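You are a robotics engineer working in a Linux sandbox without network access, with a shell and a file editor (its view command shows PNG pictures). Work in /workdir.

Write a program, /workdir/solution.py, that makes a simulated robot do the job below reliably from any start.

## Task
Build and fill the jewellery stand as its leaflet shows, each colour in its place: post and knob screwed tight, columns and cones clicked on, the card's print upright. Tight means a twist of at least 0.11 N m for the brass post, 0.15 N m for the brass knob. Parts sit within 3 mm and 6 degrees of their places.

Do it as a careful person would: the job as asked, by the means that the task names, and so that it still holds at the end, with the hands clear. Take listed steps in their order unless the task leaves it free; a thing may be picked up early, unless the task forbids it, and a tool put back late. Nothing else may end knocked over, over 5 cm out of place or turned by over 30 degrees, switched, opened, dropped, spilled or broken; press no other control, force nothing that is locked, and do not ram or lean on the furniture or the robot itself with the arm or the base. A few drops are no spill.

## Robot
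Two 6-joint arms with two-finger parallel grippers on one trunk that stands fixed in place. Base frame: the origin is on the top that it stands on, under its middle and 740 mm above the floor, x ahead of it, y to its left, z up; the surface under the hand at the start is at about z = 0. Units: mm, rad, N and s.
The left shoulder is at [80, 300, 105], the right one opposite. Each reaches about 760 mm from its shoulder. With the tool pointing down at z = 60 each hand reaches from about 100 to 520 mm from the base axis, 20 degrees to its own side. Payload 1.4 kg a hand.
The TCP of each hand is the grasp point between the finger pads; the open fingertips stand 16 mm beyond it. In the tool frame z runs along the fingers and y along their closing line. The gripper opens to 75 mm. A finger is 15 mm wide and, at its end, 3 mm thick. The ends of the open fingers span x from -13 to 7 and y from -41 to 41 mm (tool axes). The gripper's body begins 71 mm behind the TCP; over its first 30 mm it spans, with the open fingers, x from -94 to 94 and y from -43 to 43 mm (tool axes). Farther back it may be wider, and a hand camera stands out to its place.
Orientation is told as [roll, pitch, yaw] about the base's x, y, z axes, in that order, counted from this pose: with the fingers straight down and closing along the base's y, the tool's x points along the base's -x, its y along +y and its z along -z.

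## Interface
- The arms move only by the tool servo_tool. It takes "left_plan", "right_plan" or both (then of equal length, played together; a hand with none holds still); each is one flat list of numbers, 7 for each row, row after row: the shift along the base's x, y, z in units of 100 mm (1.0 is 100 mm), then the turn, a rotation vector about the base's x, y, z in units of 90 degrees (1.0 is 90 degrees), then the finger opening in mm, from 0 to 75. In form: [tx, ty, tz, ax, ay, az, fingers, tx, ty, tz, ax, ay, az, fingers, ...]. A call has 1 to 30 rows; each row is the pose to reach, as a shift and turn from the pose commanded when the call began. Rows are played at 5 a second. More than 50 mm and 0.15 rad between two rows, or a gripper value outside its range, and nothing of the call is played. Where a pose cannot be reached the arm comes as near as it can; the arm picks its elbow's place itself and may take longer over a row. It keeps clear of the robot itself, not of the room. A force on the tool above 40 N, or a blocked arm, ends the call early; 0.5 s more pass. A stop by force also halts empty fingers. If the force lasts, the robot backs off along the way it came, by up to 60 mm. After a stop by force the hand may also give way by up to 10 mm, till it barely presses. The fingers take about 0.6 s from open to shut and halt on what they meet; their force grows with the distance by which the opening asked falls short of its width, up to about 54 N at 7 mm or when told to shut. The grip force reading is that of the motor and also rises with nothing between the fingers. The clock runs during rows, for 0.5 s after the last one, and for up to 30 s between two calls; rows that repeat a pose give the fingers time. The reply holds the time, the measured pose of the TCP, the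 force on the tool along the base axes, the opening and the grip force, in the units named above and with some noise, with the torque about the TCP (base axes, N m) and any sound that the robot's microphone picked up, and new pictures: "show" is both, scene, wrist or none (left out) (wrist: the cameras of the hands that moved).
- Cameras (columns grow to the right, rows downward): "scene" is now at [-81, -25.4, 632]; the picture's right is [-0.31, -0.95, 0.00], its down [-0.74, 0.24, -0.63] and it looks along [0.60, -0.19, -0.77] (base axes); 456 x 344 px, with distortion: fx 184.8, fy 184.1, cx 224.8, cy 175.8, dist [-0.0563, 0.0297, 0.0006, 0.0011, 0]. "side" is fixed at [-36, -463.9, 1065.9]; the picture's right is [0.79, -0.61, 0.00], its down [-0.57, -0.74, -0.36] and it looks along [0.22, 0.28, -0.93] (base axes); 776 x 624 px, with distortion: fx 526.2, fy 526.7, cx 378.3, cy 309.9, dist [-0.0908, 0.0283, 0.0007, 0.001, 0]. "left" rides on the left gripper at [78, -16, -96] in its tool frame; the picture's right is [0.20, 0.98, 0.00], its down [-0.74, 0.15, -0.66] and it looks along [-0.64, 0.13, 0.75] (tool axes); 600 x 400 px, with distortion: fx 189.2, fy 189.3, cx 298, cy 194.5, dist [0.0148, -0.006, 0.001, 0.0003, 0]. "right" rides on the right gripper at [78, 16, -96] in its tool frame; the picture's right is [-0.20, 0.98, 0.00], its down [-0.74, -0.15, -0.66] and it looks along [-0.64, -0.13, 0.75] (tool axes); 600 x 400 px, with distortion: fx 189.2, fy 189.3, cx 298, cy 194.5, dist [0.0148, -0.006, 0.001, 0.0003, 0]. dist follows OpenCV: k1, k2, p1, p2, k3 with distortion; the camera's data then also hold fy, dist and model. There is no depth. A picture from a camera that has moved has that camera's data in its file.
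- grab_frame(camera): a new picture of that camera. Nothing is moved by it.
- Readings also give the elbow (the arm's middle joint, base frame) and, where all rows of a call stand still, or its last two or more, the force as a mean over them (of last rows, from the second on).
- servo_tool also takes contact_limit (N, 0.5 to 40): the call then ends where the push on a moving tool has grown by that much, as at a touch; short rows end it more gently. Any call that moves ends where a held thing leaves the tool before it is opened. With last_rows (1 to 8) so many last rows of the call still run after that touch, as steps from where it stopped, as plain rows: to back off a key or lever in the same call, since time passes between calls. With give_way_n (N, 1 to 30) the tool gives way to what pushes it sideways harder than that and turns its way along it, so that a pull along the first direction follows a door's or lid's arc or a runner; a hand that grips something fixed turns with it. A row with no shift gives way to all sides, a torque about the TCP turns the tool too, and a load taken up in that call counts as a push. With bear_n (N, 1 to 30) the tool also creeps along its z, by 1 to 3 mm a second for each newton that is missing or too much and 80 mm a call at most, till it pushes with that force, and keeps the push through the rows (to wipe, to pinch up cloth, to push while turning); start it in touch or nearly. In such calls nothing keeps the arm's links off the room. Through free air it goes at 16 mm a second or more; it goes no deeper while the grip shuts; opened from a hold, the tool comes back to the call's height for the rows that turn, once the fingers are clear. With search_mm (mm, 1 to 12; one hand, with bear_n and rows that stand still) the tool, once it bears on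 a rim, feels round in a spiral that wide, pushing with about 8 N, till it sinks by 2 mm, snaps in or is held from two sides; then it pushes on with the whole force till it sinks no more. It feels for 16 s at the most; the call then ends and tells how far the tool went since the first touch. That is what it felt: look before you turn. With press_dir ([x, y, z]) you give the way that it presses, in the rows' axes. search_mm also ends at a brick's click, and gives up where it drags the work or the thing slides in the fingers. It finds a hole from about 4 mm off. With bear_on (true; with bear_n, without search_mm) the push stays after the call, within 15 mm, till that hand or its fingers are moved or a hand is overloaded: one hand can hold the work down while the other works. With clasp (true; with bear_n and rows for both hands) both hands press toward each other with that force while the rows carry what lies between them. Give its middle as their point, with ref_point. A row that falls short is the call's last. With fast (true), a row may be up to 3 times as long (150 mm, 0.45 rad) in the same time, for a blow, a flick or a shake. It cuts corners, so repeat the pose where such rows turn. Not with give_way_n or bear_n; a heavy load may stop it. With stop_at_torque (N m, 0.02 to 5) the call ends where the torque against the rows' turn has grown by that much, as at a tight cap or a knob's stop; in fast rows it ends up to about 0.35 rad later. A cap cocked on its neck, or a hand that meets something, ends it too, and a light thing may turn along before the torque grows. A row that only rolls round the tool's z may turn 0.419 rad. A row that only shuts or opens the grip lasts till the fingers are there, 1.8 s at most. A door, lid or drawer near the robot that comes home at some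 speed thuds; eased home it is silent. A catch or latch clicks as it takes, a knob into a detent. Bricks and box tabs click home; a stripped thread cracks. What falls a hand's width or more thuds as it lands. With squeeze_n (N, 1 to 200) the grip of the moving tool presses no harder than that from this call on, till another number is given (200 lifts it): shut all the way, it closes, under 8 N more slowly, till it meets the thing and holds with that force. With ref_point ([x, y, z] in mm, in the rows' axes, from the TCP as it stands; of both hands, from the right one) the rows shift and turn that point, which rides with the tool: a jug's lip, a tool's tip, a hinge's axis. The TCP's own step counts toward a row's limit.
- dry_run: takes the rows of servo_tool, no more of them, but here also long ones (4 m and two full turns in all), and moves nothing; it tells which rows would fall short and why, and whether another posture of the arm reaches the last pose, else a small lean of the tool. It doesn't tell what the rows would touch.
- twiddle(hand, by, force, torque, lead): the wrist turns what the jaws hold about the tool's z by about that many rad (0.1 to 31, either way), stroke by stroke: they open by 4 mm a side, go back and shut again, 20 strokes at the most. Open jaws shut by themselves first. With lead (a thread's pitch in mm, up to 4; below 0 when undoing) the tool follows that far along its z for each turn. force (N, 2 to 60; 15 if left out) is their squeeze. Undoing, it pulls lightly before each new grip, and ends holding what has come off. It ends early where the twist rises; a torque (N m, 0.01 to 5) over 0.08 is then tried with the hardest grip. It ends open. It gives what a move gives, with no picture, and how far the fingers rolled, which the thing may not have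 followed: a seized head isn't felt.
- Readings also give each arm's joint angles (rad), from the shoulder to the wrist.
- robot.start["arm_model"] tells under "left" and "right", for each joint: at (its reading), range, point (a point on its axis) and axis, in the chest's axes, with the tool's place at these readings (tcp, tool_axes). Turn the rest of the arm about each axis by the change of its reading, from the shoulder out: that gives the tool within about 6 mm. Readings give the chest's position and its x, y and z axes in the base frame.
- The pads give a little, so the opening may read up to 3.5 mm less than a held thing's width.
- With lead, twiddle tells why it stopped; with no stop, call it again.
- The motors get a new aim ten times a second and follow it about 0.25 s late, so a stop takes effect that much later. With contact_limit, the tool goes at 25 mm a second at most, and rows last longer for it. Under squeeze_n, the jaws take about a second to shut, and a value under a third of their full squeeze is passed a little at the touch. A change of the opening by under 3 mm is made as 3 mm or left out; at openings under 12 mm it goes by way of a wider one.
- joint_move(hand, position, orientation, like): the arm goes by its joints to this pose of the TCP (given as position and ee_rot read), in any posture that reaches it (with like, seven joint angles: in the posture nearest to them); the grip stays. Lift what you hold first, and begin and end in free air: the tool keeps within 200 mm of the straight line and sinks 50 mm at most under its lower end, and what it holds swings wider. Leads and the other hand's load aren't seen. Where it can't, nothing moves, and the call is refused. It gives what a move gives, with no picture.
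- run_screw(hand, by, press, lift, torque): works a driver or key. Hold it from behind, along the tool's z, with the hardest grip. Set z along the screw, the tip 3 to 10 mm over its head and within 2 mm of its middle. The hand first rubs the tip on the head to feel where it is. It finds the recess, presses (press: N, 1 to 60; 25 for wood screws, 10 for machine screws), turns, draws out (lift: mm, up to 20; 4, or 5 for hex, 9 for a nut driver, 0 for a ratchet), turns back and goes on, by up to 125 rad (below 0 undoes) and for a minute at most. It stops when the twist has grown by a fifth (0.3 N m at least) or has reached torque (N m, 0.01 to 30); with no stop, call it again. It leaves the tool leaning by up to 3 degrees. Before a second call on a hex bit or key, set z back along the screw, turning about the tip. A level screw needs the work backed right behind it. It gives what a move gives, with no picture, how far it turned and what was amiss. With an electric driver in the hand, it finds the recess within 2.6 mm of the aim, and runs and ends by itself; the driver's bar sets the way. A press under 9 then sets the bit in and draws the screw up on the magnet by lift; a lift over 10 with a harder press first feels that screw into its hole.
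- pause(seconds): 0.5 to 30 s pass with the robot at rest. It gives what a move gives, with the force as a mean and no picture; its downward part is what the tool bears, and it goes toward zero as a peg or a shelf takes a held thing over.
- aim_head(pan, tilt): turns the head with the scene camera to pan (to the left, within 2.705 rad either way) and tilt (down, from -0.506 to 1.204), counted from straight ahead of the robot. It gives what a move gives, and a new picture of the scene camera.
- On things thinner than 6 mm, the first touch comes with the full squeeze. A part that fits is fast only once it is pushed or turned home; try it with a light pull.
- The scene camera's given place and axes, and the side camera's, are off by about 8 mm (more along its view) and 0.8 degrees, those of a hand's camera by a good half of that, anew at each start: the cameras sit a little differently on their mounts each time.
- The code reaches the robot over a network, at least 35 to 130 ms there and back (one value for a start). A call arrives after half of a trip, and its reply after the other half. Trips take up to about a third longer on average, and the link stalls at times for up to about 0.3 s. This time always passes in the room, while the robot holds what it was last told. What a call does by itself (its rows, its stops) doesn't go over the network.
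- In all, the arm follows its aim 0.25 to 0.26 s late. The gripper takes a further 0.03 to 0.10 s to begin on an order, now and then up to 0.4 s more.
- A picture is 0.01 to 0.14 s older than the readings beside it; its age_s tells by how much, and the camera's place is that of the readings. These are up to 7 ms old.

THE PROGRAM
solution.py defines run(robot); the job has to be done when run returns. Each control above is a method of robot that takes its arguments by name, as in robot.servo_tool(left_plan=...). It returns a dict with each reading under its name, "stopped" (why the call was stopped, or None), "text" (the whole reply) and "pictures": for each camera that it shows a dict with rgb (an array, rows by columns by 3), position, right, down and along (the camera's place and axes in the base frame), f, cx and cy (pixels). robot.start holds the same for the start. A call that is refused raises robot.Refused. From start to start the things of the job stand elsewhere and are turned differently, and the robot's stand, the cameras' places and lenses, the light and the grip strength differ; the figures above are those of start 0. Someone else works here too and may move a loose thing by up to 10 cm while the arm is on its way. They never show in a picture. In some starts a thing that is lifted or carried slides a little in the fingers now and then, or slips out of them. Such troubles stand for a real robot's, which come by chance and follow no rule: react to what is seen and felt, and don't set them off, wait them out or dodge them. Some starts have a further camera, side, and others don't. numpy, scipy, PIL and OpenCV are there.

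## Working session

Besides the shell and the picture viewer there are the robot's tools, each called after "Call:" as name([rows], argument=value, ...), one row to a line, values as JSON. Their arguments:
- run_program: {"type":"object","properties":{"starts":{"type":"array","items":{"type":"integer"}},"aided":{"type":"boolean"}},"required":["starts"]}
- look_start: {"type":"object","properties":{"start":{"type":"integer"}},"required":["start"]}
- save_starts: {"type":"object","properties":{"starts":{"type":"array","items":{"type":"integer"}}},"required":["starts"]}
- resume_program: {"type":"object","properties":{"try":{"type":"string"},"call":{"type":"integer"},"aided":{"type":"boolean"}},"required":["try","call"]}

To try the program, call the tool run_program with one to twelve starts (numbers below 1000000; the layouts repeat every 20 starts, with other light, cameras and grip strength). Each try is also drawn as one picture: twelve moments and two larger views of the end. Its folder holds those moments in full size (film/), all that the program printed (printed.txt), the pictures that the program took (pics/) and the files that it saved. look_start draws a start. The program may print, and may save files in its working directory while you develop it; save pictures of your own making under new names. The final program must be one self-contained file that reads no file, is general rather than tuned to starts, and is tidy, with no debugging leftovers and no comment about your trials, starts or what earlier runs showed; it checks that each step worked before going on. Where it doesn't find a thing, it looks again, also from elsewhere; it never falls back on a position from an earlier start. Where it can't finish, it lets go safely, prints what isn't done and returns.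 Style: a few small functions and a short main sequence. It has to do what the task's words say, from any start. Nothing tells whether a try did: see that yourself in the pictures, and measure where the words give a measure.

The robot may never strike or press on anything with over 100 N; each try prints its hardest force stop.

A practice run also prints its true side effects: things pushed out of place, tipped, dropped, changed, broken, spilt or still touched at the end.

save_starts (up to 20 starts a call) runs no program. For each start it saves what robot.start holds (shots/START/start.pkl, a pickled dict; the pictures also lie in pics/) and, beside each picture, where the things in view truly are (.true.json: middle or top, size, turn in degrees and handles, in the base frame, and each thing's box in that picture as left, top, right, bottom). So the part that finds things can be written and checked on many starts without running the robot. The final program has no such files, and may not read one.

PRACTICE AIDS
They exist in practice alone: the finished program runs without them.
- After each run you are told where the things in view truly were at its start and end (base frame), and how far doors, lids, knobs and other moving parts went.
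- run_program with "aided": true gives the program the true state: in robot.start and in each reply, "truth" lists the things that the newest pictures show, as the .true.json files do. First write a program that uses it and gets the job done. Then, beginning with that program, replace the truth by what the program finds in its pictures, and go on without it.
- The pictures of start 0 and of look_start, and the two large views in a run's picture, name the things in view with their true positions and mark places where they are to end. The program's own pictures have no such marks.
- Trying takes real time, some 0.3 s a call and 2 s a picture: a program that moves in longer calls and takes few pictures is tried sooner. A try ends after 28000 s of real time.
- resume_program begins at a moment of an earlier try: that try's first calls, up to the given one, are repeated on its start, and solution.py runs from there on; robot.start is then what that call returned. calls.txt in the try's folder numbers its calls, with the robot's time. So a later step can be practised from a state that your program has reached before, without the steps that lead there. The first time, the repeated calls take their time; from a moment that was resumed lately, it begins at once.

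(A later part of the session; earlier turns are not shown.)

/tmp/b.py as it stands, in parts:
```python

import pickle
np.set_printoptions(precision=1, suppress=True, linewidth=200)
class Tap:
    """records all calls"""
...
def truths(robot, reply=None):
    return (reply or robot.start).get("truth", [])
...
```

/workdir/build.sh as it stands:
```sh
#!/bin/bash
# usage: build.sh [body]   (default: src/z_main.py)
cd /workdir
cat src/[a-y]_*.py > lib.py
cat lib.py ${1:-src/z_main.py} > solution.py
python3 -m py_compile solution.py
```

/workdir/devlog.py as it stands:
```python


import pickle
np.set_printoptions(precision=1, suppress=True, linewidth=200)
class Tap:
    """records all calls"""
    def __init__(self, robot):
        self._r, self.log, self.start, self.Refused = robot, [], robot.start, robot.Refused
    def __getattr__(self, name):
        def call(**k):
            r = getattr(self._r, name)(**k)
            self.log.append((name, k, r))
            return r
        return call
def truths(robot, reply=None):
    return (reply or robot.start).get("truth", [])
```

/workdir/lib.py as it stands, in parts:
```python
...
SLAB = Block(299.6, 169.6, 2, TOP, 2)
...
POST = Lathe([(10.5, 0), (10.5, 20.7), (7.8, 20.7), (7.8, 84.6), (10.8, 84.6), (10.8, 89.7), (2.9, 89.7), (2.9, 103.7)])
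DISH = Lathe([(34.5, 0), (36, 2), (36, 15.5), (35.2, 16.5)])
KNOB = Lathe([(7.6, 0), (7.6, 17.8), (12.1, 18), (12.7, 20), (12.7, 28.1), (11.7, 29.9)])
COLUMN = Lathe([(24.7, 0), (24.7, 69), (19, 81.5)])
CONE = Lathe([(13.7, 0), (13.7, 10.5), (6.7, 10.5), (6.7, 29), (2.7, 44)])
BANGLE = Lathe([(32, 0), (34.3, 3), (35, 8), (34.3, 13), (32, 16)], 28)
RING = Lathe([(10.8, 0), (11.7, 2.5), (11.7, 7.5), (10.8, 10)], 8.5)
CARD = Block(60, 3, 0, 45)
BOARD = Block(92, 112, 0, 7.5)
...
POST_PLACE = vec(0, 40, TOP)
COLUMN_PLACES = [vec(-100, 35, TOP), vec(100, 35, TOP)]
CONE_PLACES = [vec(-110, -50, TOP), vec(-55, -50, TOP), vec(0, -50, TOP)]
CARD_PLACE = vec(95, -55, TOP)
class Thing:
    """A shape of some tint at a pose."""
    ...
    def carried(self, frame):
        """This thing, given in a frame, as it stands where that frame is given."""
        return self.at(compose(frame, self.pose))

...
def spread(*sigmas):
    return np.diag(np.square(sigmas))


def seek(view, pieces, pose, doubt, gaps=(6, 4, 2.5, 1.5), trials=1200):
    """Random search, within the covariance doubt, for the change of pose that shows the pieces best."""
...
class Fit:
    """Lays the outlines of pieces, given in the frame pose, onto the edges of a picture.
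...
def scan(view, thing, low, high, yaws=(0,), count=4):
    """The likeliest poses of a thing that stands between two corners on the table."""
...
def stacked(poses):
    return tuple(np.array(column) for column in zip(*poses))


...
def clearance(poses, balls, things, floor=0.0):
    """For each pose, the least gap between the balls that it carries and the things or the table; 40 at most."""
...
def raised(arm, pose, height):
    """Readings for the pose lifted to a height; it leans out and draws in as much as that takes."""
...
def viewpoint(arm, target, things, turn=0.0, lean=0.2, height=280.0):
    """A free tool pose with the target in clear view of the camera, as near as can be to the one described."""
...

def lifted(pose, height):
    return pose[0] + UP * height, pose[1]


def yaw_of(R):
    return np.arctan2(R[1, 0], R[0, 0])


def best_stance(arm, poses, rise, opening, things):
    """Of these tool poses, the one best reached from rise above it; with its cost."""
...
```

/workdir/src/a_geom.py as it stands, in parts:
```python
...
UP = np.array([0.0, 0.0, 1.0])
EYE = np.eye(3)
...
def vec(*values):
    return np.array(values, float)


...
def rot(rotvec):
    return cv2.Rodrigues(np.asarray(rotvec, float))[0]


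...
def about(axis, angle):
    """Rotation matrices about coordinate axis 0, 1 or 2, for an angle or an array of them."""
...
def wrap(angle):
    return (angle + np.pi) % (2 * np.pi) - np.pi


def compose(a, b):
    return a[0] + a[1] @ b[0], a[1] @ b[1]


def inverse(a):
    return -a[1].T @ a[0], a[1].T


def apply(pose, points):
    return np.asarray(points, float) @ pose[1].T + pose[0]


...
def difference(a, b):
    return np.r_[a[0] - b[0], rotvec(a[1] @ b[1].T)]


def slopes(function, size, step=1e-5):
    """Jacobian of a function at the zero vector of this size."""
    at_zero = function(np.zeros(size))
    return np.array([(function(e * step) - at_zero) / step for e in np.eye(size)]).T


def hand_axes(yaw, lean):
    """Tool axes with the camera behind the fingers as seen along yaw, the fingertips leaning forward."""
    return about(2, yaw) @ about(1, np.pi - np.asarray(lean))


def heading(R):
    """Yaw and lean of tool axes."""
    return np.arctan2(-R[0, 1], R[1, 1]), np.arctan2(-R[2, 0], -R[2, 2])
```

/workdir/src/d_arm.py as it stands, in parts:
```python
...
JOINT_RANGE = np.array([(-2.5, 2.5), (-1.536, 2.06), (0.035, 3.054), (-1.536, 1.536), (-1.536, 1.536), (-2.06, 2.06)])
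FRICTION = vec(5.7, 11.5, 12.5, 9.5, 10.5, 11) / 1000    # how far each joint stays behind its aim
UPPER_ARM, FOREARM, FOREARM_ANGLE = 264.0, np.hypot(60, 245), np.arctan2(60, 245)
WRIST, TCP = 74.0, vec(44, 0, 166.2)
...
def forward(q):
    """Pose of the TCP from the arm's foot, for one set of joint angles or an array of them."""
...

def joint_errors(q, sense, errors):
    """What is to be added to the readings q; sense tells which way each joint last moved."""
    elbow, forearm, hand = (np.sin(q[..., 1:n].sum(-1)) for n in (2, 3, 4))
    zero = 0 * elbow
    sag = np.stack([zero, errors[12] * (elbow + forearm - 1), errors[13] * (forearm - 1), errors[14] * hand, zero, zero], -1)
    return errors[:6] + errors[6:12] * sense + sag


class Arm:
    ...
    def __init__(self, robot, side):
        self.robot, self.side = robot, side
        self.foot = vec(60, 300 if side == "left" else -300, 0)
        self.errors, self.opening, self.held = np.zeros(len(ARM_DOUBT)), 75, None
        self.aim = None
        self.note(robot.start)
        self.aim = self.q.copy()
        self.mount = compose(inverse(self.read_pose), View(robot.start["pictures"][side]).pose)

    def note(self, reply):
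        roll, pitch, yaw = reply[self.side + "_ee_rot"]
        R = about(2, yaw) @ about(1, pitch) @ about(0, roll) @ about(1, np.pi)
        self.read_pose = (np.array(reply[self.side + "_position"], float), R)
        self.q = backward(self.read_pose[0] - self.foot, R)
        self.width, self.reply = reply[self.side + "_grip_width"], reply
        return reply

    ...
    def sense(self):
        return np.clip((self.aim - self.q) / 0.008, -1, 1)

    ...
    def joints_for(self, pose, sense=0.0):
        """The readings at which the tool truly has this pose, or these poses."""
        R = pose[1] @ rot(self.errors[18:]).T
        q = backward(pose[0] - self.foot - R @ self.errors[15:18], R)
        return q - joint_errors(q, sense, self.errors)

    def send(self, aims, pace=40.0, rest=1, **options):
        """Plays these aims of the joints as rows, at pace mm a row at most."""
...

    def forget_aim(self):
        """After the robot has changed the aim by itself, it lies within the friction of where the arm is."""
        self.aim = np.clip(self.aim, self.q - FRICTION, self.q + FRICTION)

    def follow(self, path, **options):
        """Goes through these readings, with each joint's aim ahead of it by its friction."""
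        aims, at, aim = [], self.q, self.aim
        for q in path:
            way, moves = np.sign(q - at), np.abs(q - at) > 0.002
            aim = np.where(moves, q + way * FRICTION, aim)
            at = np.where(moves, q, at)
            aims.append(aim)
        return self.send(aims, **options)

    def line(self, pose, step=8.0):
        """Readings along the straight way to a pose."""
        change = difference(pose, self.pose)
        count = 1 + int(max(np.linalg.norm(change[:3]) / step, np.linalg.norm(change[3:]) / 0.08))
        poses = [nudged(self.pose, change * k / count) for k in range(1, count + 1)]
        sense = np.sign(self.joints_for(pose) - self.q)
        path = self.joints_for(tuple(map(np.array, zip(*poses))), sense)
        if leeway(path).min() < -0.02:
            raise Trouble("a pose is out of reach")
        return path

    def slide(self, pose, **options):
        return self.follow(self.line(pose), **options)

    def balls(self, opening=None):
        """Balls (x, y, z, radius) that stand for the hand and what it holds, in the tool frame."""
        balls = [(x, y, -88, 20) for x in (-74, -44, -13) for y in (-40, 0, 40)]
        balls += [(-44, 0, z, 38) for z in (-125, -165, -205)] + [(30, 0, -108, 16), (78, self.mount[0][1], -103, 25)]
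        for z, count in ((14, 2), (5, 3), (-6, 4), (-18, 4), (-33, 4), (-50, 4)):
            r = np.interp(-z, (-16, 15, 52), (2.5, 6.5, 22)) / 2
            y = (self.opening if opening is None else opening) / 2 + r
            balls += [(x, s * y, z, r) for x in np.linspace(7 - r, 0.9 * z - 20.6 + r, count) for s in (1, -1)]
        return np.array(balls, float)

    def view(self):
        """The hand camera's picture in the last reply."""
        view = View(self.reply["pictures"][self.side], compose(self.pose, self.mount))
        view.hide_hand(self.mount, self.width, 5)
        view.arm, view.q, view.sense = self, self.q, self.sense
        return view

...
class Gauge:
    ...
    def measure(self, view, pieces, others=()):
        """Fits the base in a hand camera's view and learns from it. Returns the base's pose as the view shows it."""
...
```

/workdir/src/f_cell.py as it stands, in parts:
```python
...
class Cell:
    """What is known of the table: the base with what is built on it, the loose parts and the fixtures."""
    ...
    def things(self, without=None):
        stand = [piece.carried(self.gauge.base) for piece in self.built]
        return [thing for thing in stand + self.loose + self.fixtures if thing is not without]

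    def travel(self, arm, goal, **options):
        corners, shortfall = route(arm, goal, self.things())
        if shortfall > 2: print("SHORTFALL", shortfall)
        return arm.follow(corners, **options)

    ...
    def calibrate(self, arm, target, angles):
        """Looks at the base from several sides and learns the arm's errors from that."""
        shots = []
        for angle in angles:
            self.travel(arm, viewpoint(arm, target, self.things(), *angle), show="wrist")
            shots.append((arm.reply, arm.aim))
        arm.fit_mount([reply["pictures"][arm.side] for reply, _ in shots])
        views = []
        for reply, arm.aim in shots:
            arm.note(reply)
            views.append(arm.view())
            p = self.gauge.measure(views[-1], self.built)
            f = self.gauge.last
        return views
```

```bash
cd /workdir && python3 - <<'EOF'
import re
s=open('src/d_arm.py').read()
s=s.replace('''FRICTION = vec(5.7, 11.5, 12.5, 9.5, 10.5, 11) / 1000    # how far each joint stays behind its aim
''','''STIFFNESS = vec(80, 80, 80, 10, 10, 10) * 1000    # of the joints, in N mm a rad
''')
s=s.replace('''def joint_errors(q, sense''','''def friction(q):
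    """How far each joint stays behind its aim."""
    return vec(6.5, 6 + 0.03 * np.hypot(*forward(q)[0][:2]), 13.5, 11, 10, 10) / 1000


def joint_errors(q, sense''')
s=s.replace('''        self.aim = None
        self.note(robot.start)
        self.aim = self.q.copy()
''','''        self.note(robot.start)
        self.aim, self.bias = self.q.copy(), np.zeros(6)
''')
s=s.replace("np.clip((self.aim - self.q) / 0.008, -1, 1)","np.clip((self.aim - self.bias - self.q) / 0.008, -1, 1)")
a=s.index('    def forget_aim'); b=s.index('    def line(')
s=s[:a]+'''    def forget_aim(self):
        """After the robot has changed the aim by itself, puts the aim where the arm is."""
        position, orientation, like = (self.reply[self.side + key] for key in ("_position", "_ee_rot", "_joint angles"))
        self.aim, reply = self.q, self.reply
        try:
            self.note(self.robot.joint_move(hand=self.side, position=position, orientation=orientation, like=like))
        except self.robot.Refused as why:
            print("REFUSED", why) #D
            pass
        self.reply = {**self.reply, "pictures": reply["pictures"]}

    def follow(self, path, touch=False, **options):
        """Goes through these readings, each joint's aim ahead by its friction; in free air it learns what is left."""
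        aims, at, way = [self.aim], self.q, np.zeros(6)
        for q in path:
            moves = np.abs(q - at) > 0.002
            way, at = np.where(moves, np.sign(q - at), way), np.where(moves, q, at)
            aims.append(np.where(moves, q + self.bias + way * friction(q), aims[-1]))
        reply = self.send(aims[1:], **options)
        if not touch and self.aim is aims[-1]:
            self.bias = np.clip(self.bias + 0.7 * np.abs(way) * (at - self.q), -0.03, 0.03)
        return reply

'''+s[b:]
s=s.replace('''    def balls(self, opening=None):''','''    def miss(self, pose, point=(0, 0, 0)):
        """How far a point of the tool is from where it would be at this pose."""
        return apply(self.pose, point) - apply(pose, point)

    def settle(self, pose, point=(0, 0, 0), within=0.8):
        """Corrects the tool's place till a point of it is where it would be at this pose."""
        for i in range(5):
            if np.linalg.norm(self.miss(pose, point) * [1, 1, 0.5]) < within:
                break
            self.slide(pose)
        say("  settled", i, self.miss(pose, point), self.bias * 1000) #D

    def push(self, pose, point, force, **options):
        """Presses a point of the tool straight down with this force, toward the pose."""
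        q = self.joints_for(pose)
        sink = -slopes(lambda change: apply(forward(q + change), point), 6)[2]
        return self.send([q + self.bias + force * sink / STIFFNESS], pace=6, rest=3, **options)

    def relax(self, **options):
        return self.send([self.q + self.bias], **options)

    def grip(self, opening, **options):
        self.opening = opening
        return self.send([self.aim], rest=3, **options)

    def balls(self, opening=None):''')
open('src/d_arm.py','w').write(s)
s=open('src/f_cell.py').read()
s=s.replace('if shortfall > 2: print("SHORTFALL", shortfall)','if shortfall > 2: say("SHORTFALL", shortfall) #D')
s=s.replace("shots.append((arm.reply, arm.aim))","shots.append((arm.reply, arm.aim, arm.bias))").replace("for reply, _ in shots]","for reply, *_ in shots]").replace("for reply, arm.aim in shots","for reply, arm.aim, arm.bias in shots")
open('src/f_cell.py','w').write(s)
s=open('src/a_geom.py').read()
s=s.replace('''def hand_axes(''','''def lifted(pose, height):
    return pose[0] + UP * height, pose[1]


def yaw_of(R):
    return np.arctan2(R[1, 0], R[0, 0])


def hand_axes(''')
s+='''say = print #D
SC = vec(1, 1, 1, 1e3, 1e3, 1e3) #D
'''
open('src/a_geom.py','w').write(s)
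EOF
cat > src/g_hand.py <<'EOF'


# ---------------------------------------------------------------- gripping

class Grip:
    """How a kind of part is held.

    The pads meet it at this height and the fingertips go depth below that; aside is how far from
    its axis. It is width thick there, and the fingers come to it with this opening. Of the leans
    of the tool, the first is liked best.
    """

    def __init__(self, height, depth, width, opening, leans, aside=0.0):
        self.height, self.depth, self.width, self.opening = height, depth, width, opening
        self.leans, self.aside = leans, aside

    def tool(self, foot, yaw, lean):
        """The tool's pose on a part that stands at foot."""
        R = hand_axes(yaw, lean)
        pad = vec(0, self.aside, 16 - (self.depth - 6 * abs(np.sin(lean))) / np.cos(lean))
        return foot + UP * self.height - R @ pad, R


GRIPS = {POST: Grip(87, 14, 21.6, 50, (0, 0.1, 0.2, 0.3, 0.4, 0.5, 0.6, 0.7)),
         DISH: Grip(10, 5.5, 3, 22, (0.1, 0, 0.2, 0.3), 34.6),
         KNOB: Grip(24, 13, 25.4, 45, (0, 0.1, 0.2)),
         COLUMN: Grip(50, 16, 49.4, 75, (0.2, 0.1, 0.3, 0.4, 0.5, 0.6)),
         BANGLE: Grip(8, 6.5, 70, 75, (0, 0.1, 0.2, 0.3)),
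         CONE: Grip(22, 8.5, 13.4, 40, (0.1, 0, 0.2, 0.3, -0.1, -0.2)),
         RING: Grip(5, 3.8, 23.4, 42, (0, 0.1, 0.2, 0.3)),
         CARD: Grip(36, 10, 3, 24, (0, 0.1, 0.2, 0.3, 0.4, -0.1, -0.2, -0.3, -0.4))}
ALL_ROUND = np.radians(np.arange(0, 360, 15))


def yaws_for(thing):
    return yaw_of(thing.pose[1]) + vec(0, np.pi) if thing.shape is CARD else ALL_ROUND


def best_stance(arm, poses, rise, opening, things):
    """Of these tool poses, the one best reached from rise above it; with its cost."""
    costs, poses = 0, stacked(poses)
    paths = [arm.joints_for(lifted(poses, height)) for height in (0, rise)]
    room = np.minimum(*map(leeway, paths))
    gaps = np.min([clearance(lifted(poses, height), arm.balls(opening), things, -100)
                   for height in np.linspace(0, rise, 4)], 0)
    costs = (0.5 * np.nan_to_num(paths[0][:, 5]) ** 2 + 0.02 * np.maximum(18 - gaps, 0) ** 2 + 100 * (gaps < 1)
             + 20 * np.maximum(0.12 - room, 0) + 1000 * (room < 0.02))
    best = np.argmin(costs)
    return (poses[0][best], poses[1][best]), costs[best]
EOF
cat > x4.py <<'EOF'
def brief(r,s='right'):
    keep=[l for l in r['text'].split('\n') if not l.startswith(('left_','right_','chest','head','time')) and 'allow a turn' not in l]
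    return 't%.0f F%s M%s w%.1f f%.0f | %s | %s'%(r['time'],r[s+'_force'],r[s+'_moment'],r[s+'_grip_width'],r[s+'_grip_force'],r['stopped'],' '.join(keep)[:600])
def locate(c,view,things,doubt,wide=False):
    pose=things[0].pose;pieces=[t.carried(inverse(pose)) for t in things];others=[t for t in c.things() if t not in things]
    f=Fit(view,pieces,pose,doubt,others,start=seek(view,pieces,pose,doubt) if wide else None)
    for t,p in zip(things,pieces): t.pose=compose(f.pose,p.pose)
    say('  locate',things[0].name,f.open,f.matched,f.change*SC);return f
def inhand(c,a,view,keep=True):
    tool=compose(view.pose,inverse(a.mount));T=np.kron(np.eye(2),tool[1]);d=T@spread(2,.7,1.5,.015,.03,.015)@T.T
    f=Fit(view,[a.held],tool,d,[]);new=a.held.carried(compose(inverse(tool),f.pose))
    say('  inhand',f.open,f.matched,T.T@f.change*SC,'foot',new.pose[0]-a.held.pose[0])
    if keep: a.held=new
def pick(c,a,things,rise,lean=None):
    t=things[0];g=GRIPS[t.shape];others=c.things(t)
    pose,cost=min([best_stance(a,[g.tool(t.pose[0],y,l) for y in yaws_for(t)],rise,g.opening,others) for l in (g.leans if lean is None else [lean])],key=lambda x:x[1]+3*abs(heading(x[0][1])[1]-g.leans[0]));yaw,lean=heading(pose[1])
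    say('pick',t.name,'yaw %.2f lean %.2f cost %.1f'%(yaw,lean,cost));a.opening=g.opening
    c.travel(a,lifted(pose,rise),show='wrist');v=a.view();y0=yaw_of(t.pose[1])
    locate(c,v,things,spread(8,8,1,.004,.004,.03),True)
    low=t.shape.height-g.height+g.depth+4
    a.slide(lifted(g.tool(t.pose[0],yaw,lean),min(low,rise-5)),pace=12,show='wrist');locate(c,a.view(),things,spread(2,2,1,.004,.004,.01))
    if t.shape is CARD: yaw+=yaw_of(t.pose[1])-y0
    pose=g.tool(t.pose[0],yaw,lean);a.settle(lifted(pose,min(low,rise-5)))
    a.slide(pose,pace=8,touch=True);say('  down',a.miss(pose))
    r=a.grip(0,show='wrist');say('  shut',brief(r,a.side))
    v=a.view();locate(c,v,[t],spread(2,2,.5,.004,.004,.01))
    a.held=t.carried(inverse(a.pose));c.loose.remove(t);say('  held',a.held.pose[0])
    r=a.slide(lifted(a.pose,rise),pace=12,show='wrist');say('  up',brief(r,a.side));inhand(c,a,a.view())
def tool_for(a,foot,yaw):
    """tool pose that puts the held part upright at foot, tool heading yaw"""
    up=a.held.pose[1][:,2];R=hand_axes(yaw,np.arctan2(-up[0],-up[2]));n=R@up
    R=rot(np.cross(n,UP))@R
    return foot-R@a.held.pose[0],R
def aimat(c,a,place,yaw):
    v=a.view();b=c.gauge.measure(v,c.built,[a.held.carried(a.pose)]);f=c.gauge.last;say('  base',f.open,f.matched,f.change*SC,b is not None);inhand(c,a,v)
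    if b is None: b=c.gauge.base
    pose=tool_for(a,apply(b,place),yaw)
    if a.held.shape is CARD: pose=tool_for(a,apply(b,place),yaw+wrap(2*(yaw_of(b[1])-yaw_of(pose[1]@a.held.pose[1])))/2)
    return pose
def hover(c,a,place,peg,rise):
    foot=apply(c.gauge.base,place);others=[t for t in c.things() if t.shape is not SLAB]
    pose,cost=best_stance(a,[tool_for(a,foot,y) for y in yaws_for(a.held.at(c.gauge.base))],rise,GRIPS[a.held.shape].opening,[t for t in others if np.hypot(*(t.pose[0]-foot)[:2])>5]);yaw=heading(pose[1])[0]
    say('put',a.held.name,'yaw %.2f cost %.1f'%(yaw,cost))
    c.travel(a,lifted(pose,rise),show='wrist');pose=aimat(c,a,place,yaw)
    a.slide(lifted(pose,peg+4),pace=8,show='wrist');return aimat(c,a,place,yaw)
def peck(a,pose,peg,offs,depth=5):
    P=a.held.pose[0]
    for d in offs:
        p=(pose[0]+pose[1]@vec(*d,0)*[1,1,0],pose[1]);a.slide(lifted(p,peg+3),pace=8);a.settle(lifted(p,peg+3),P);b=a.miss(pose,P)@pose[1]
        r=a.slide(lifted(p,peg-depth),pace=4,touch=True,rest=2);m=a.miss(pose,P)
        say('  peck',d,'from',b[:2],'to',(m*[1,1,0]@pose[1])[:2],'depth %.1f'%(peg-m[2]),brief(r)[:90])
def setup(robot):
    robot=Tap(robot); c=Cell(robot); a=c.right; b=c.gauge.base[0]
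    a.follow([raised(a,a.pose,220)])
    c.calibrate(a,b,[(0,.3,300),(-.9,.15,250),(-1.4,.35,230),(0,0,230),(1.4,.35,230),(.8,.15,250)])
    for t in truths(robot):
        p=vec(*t['centre'])*[1,1,0];n=t['name']
        if n=='price card':
            R=about(2,np.radians(t['yaw']));B=(p+R@vec(0,35,0),R)
            for x in(Thing('board',BOARD,'brass',(0,0,0)),Thing('post',POST,'brass',(0,31,8)),Thing('card',CARD,'light',(0,-35,8))): c.loose.append(x.carried(B))
        elif 'column' in n: c.loose.append(Thing('column',COLUMN,'black',p))
        elif 'cone' in n: c.loose.append(Thing('cone',CONE,'black',p))
        elif 'dish' in n: c.loose.append(Thing('dish',DISH,'mint',p))
        elif 'bangle' in n: c.loose.append(Thing(n,BANGLE,{'white':'light'}.get(n.split()[0],n.split()[0]),p))
        elif 'ring' in n: c.loose.append(Thing(n,RING,{'gold':'brass'}.get(n.split()[0],n.split()[0]),p))
    c.travel(a,viewpoint(a,vec(230,-470,0),c.things()),show='wrist');v=a.view();k=Thing('knob',KNOB,'brass',(0,0,0))
    fs=[Fit(v,[k],p,spread(4,4,1,.004,.004,1e-4),c.things()) for p in scan(v,k,vec(120,-580),vec(360,-380))]
    c.loose.append(k.at(max(fs,key=lambda f:f.matched.sum()).pose));say('knob',c.loose[-1].pose[0])
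    return robot,c,a
def get(c,*names): return [next(t for t in c.loose if t.name==n) for n in names]
def release(c,a,rise,place=None):
    t=a.held;a.relax();a.grip(GRIPS[t.shape].opening);t=t.carried(a.pose);a.held=None;r=a.slide(lifted(a.pose,rise),pace=10,show='wrist')
    v=a.view();b=c.gauge.measure(v,c.built,[t]) or c.gauge.base;locate(c,v,[t],spread(2,2,3,.02,.02,.01));u=t.carried(inverse(b));say('  stands',u.pose[0],u.pose[1][:2,2]*1e3)
    if place is not None: c.built.append(t.at((place,EYE)))
    return t
EOF
cat > x4b.py <<'EOF'
def click(a,pose):
    for F in(4,8,12,16,20,25,30):
        r=a.push(pose,a.held.pose[0],F);say('  push',F,a.miss(pose,a.held.pose[0]),brief(r))
        if 'click' in r['text']: break
def screw(c,a,t,torque,lead=1.0):
    for i in range(3):
        p=a.pose;r=a.note(a.robot.twiddle(hand='right',by=20,lead=lead,torque=torque));say('twiddle',difference(a.pose,p)*SC,brief(r));a.forget_aim()
        a.robot.grab_frame(camera='right')
        if 'twist' in r['text']: break
OFFS=[(4,0),(3,0),(2,0),(0,3),(0,2),(-3,0),(-2,0),(0,-3),(0,-2),(0,0)]
def run(robot):
    robot,c,a=setup(robot);n=int(os.getcwd().split('start')[1])
    try:
      if n in(0,1):
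        pick(c,a,get(c,'post','board','card'),35)
        pose=hover(c,a,POST_PLACE,10.4,25);peck(a,pose,10.4,OFFS if n==0 else OFFS[-1:],6)
        for F in(3,6): r=a.push(lifted(pose,5),a.held.pose[0],F);say('  push',F,a.miss(pose,a.held.pose[0]),brief(r))
        a.relax(show='wrist');aimat(c,a,POST_PLACE,0);say('CALL',len(robot.log));pickle.dump((c.gauge.base,),open('c.pkl','wb'))
        t=release(c,a,20);g=GRIPS[POST]
        pose,cost=best_stance(a,[g.tool(t.pose[0],y,0) for y in ALL_ROUND],20,g.opening,c.things());yaw=heading(pose[1])[0];c.loose.append(t)
        c.travel(a,lifted(pose,20),show='wrist');locate(c,a.view(),[t],spread(2,2,2,.01,.01,.001))
        pose=g.tool(t.pose[0],yaw,0);a.slide(pose,pace=8);a.settle(pose);screw(c,a,t,.2);a.held=t.carried(inverse(a.pose));release(c,a,20)
      if n in(2,3):
        pick(c,a,get(c,'column'),45)
        pose=hover(c,a,COLUMN_PLACES[0],19.5,35);peck(a,pose,19.5,[(6,0),(5,0)]+OFFS,6);a.slide(pose,pace=4,touch=True);click(a,pose);release(c,a,50,COLUMN_PLACES[0])
        for k,name in enumerate(('yellow bangle','purple bangle')):
            pick(c,a,get(c,name),35);place=COLUMN_PLACES[0]+UP*16*k
            pose=hover(c,a,place,82-16*k,92-16*k);a.settle(lifted(pose,85-16*k));r=a.slide(lifted(pose,2),pace=8,touch=True,show='wrist');say('  down',a.miss(pose),brief(r));release(c,a,90,place)
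      if n in(4,5):
        pick(c,a,[max(c.loose,key=lambda t:(t.name=='cone')*t.pose[0][0])],35)
        pose=hover(c,a,CONE_PLACES[0],7.9,22);peck(a,pose,7.9,OFFS,5);a.slide(pose,pace=4,touch=True);click(a,pose);release(c,a,40,CONE_PLACES[0])
        pick(c,a,get(c,'card','board','post'),30)
        pose=hover(c,a,CARD_PLACE,11.4,25);peck(a,pose,11.4,[(0,4),(0,3),(0,2),(0,-3),(0,-2),(5,0),(-5,0),(0,0)],6);a.slide(pose,pace=4,touch=True);say(a.miss(pose));release(c,a,30)
    finally: pickle.dump(robot.log,open('log.pkl','wb'))
EOF
sed -i 's/^import pickle$/import pickle, os/' devlog.py
cat devlog.py x4.py x4b.py > /tmp/b.py; ./build.sh /tmp/b.py; grep -h -o '"name": "price card"[^}]*"tilt": [0-9.]*' shots/*/pics/000_scene.true.json | awk '{print $NF}' | sort | uniq -c
```

```text
     19 0
```

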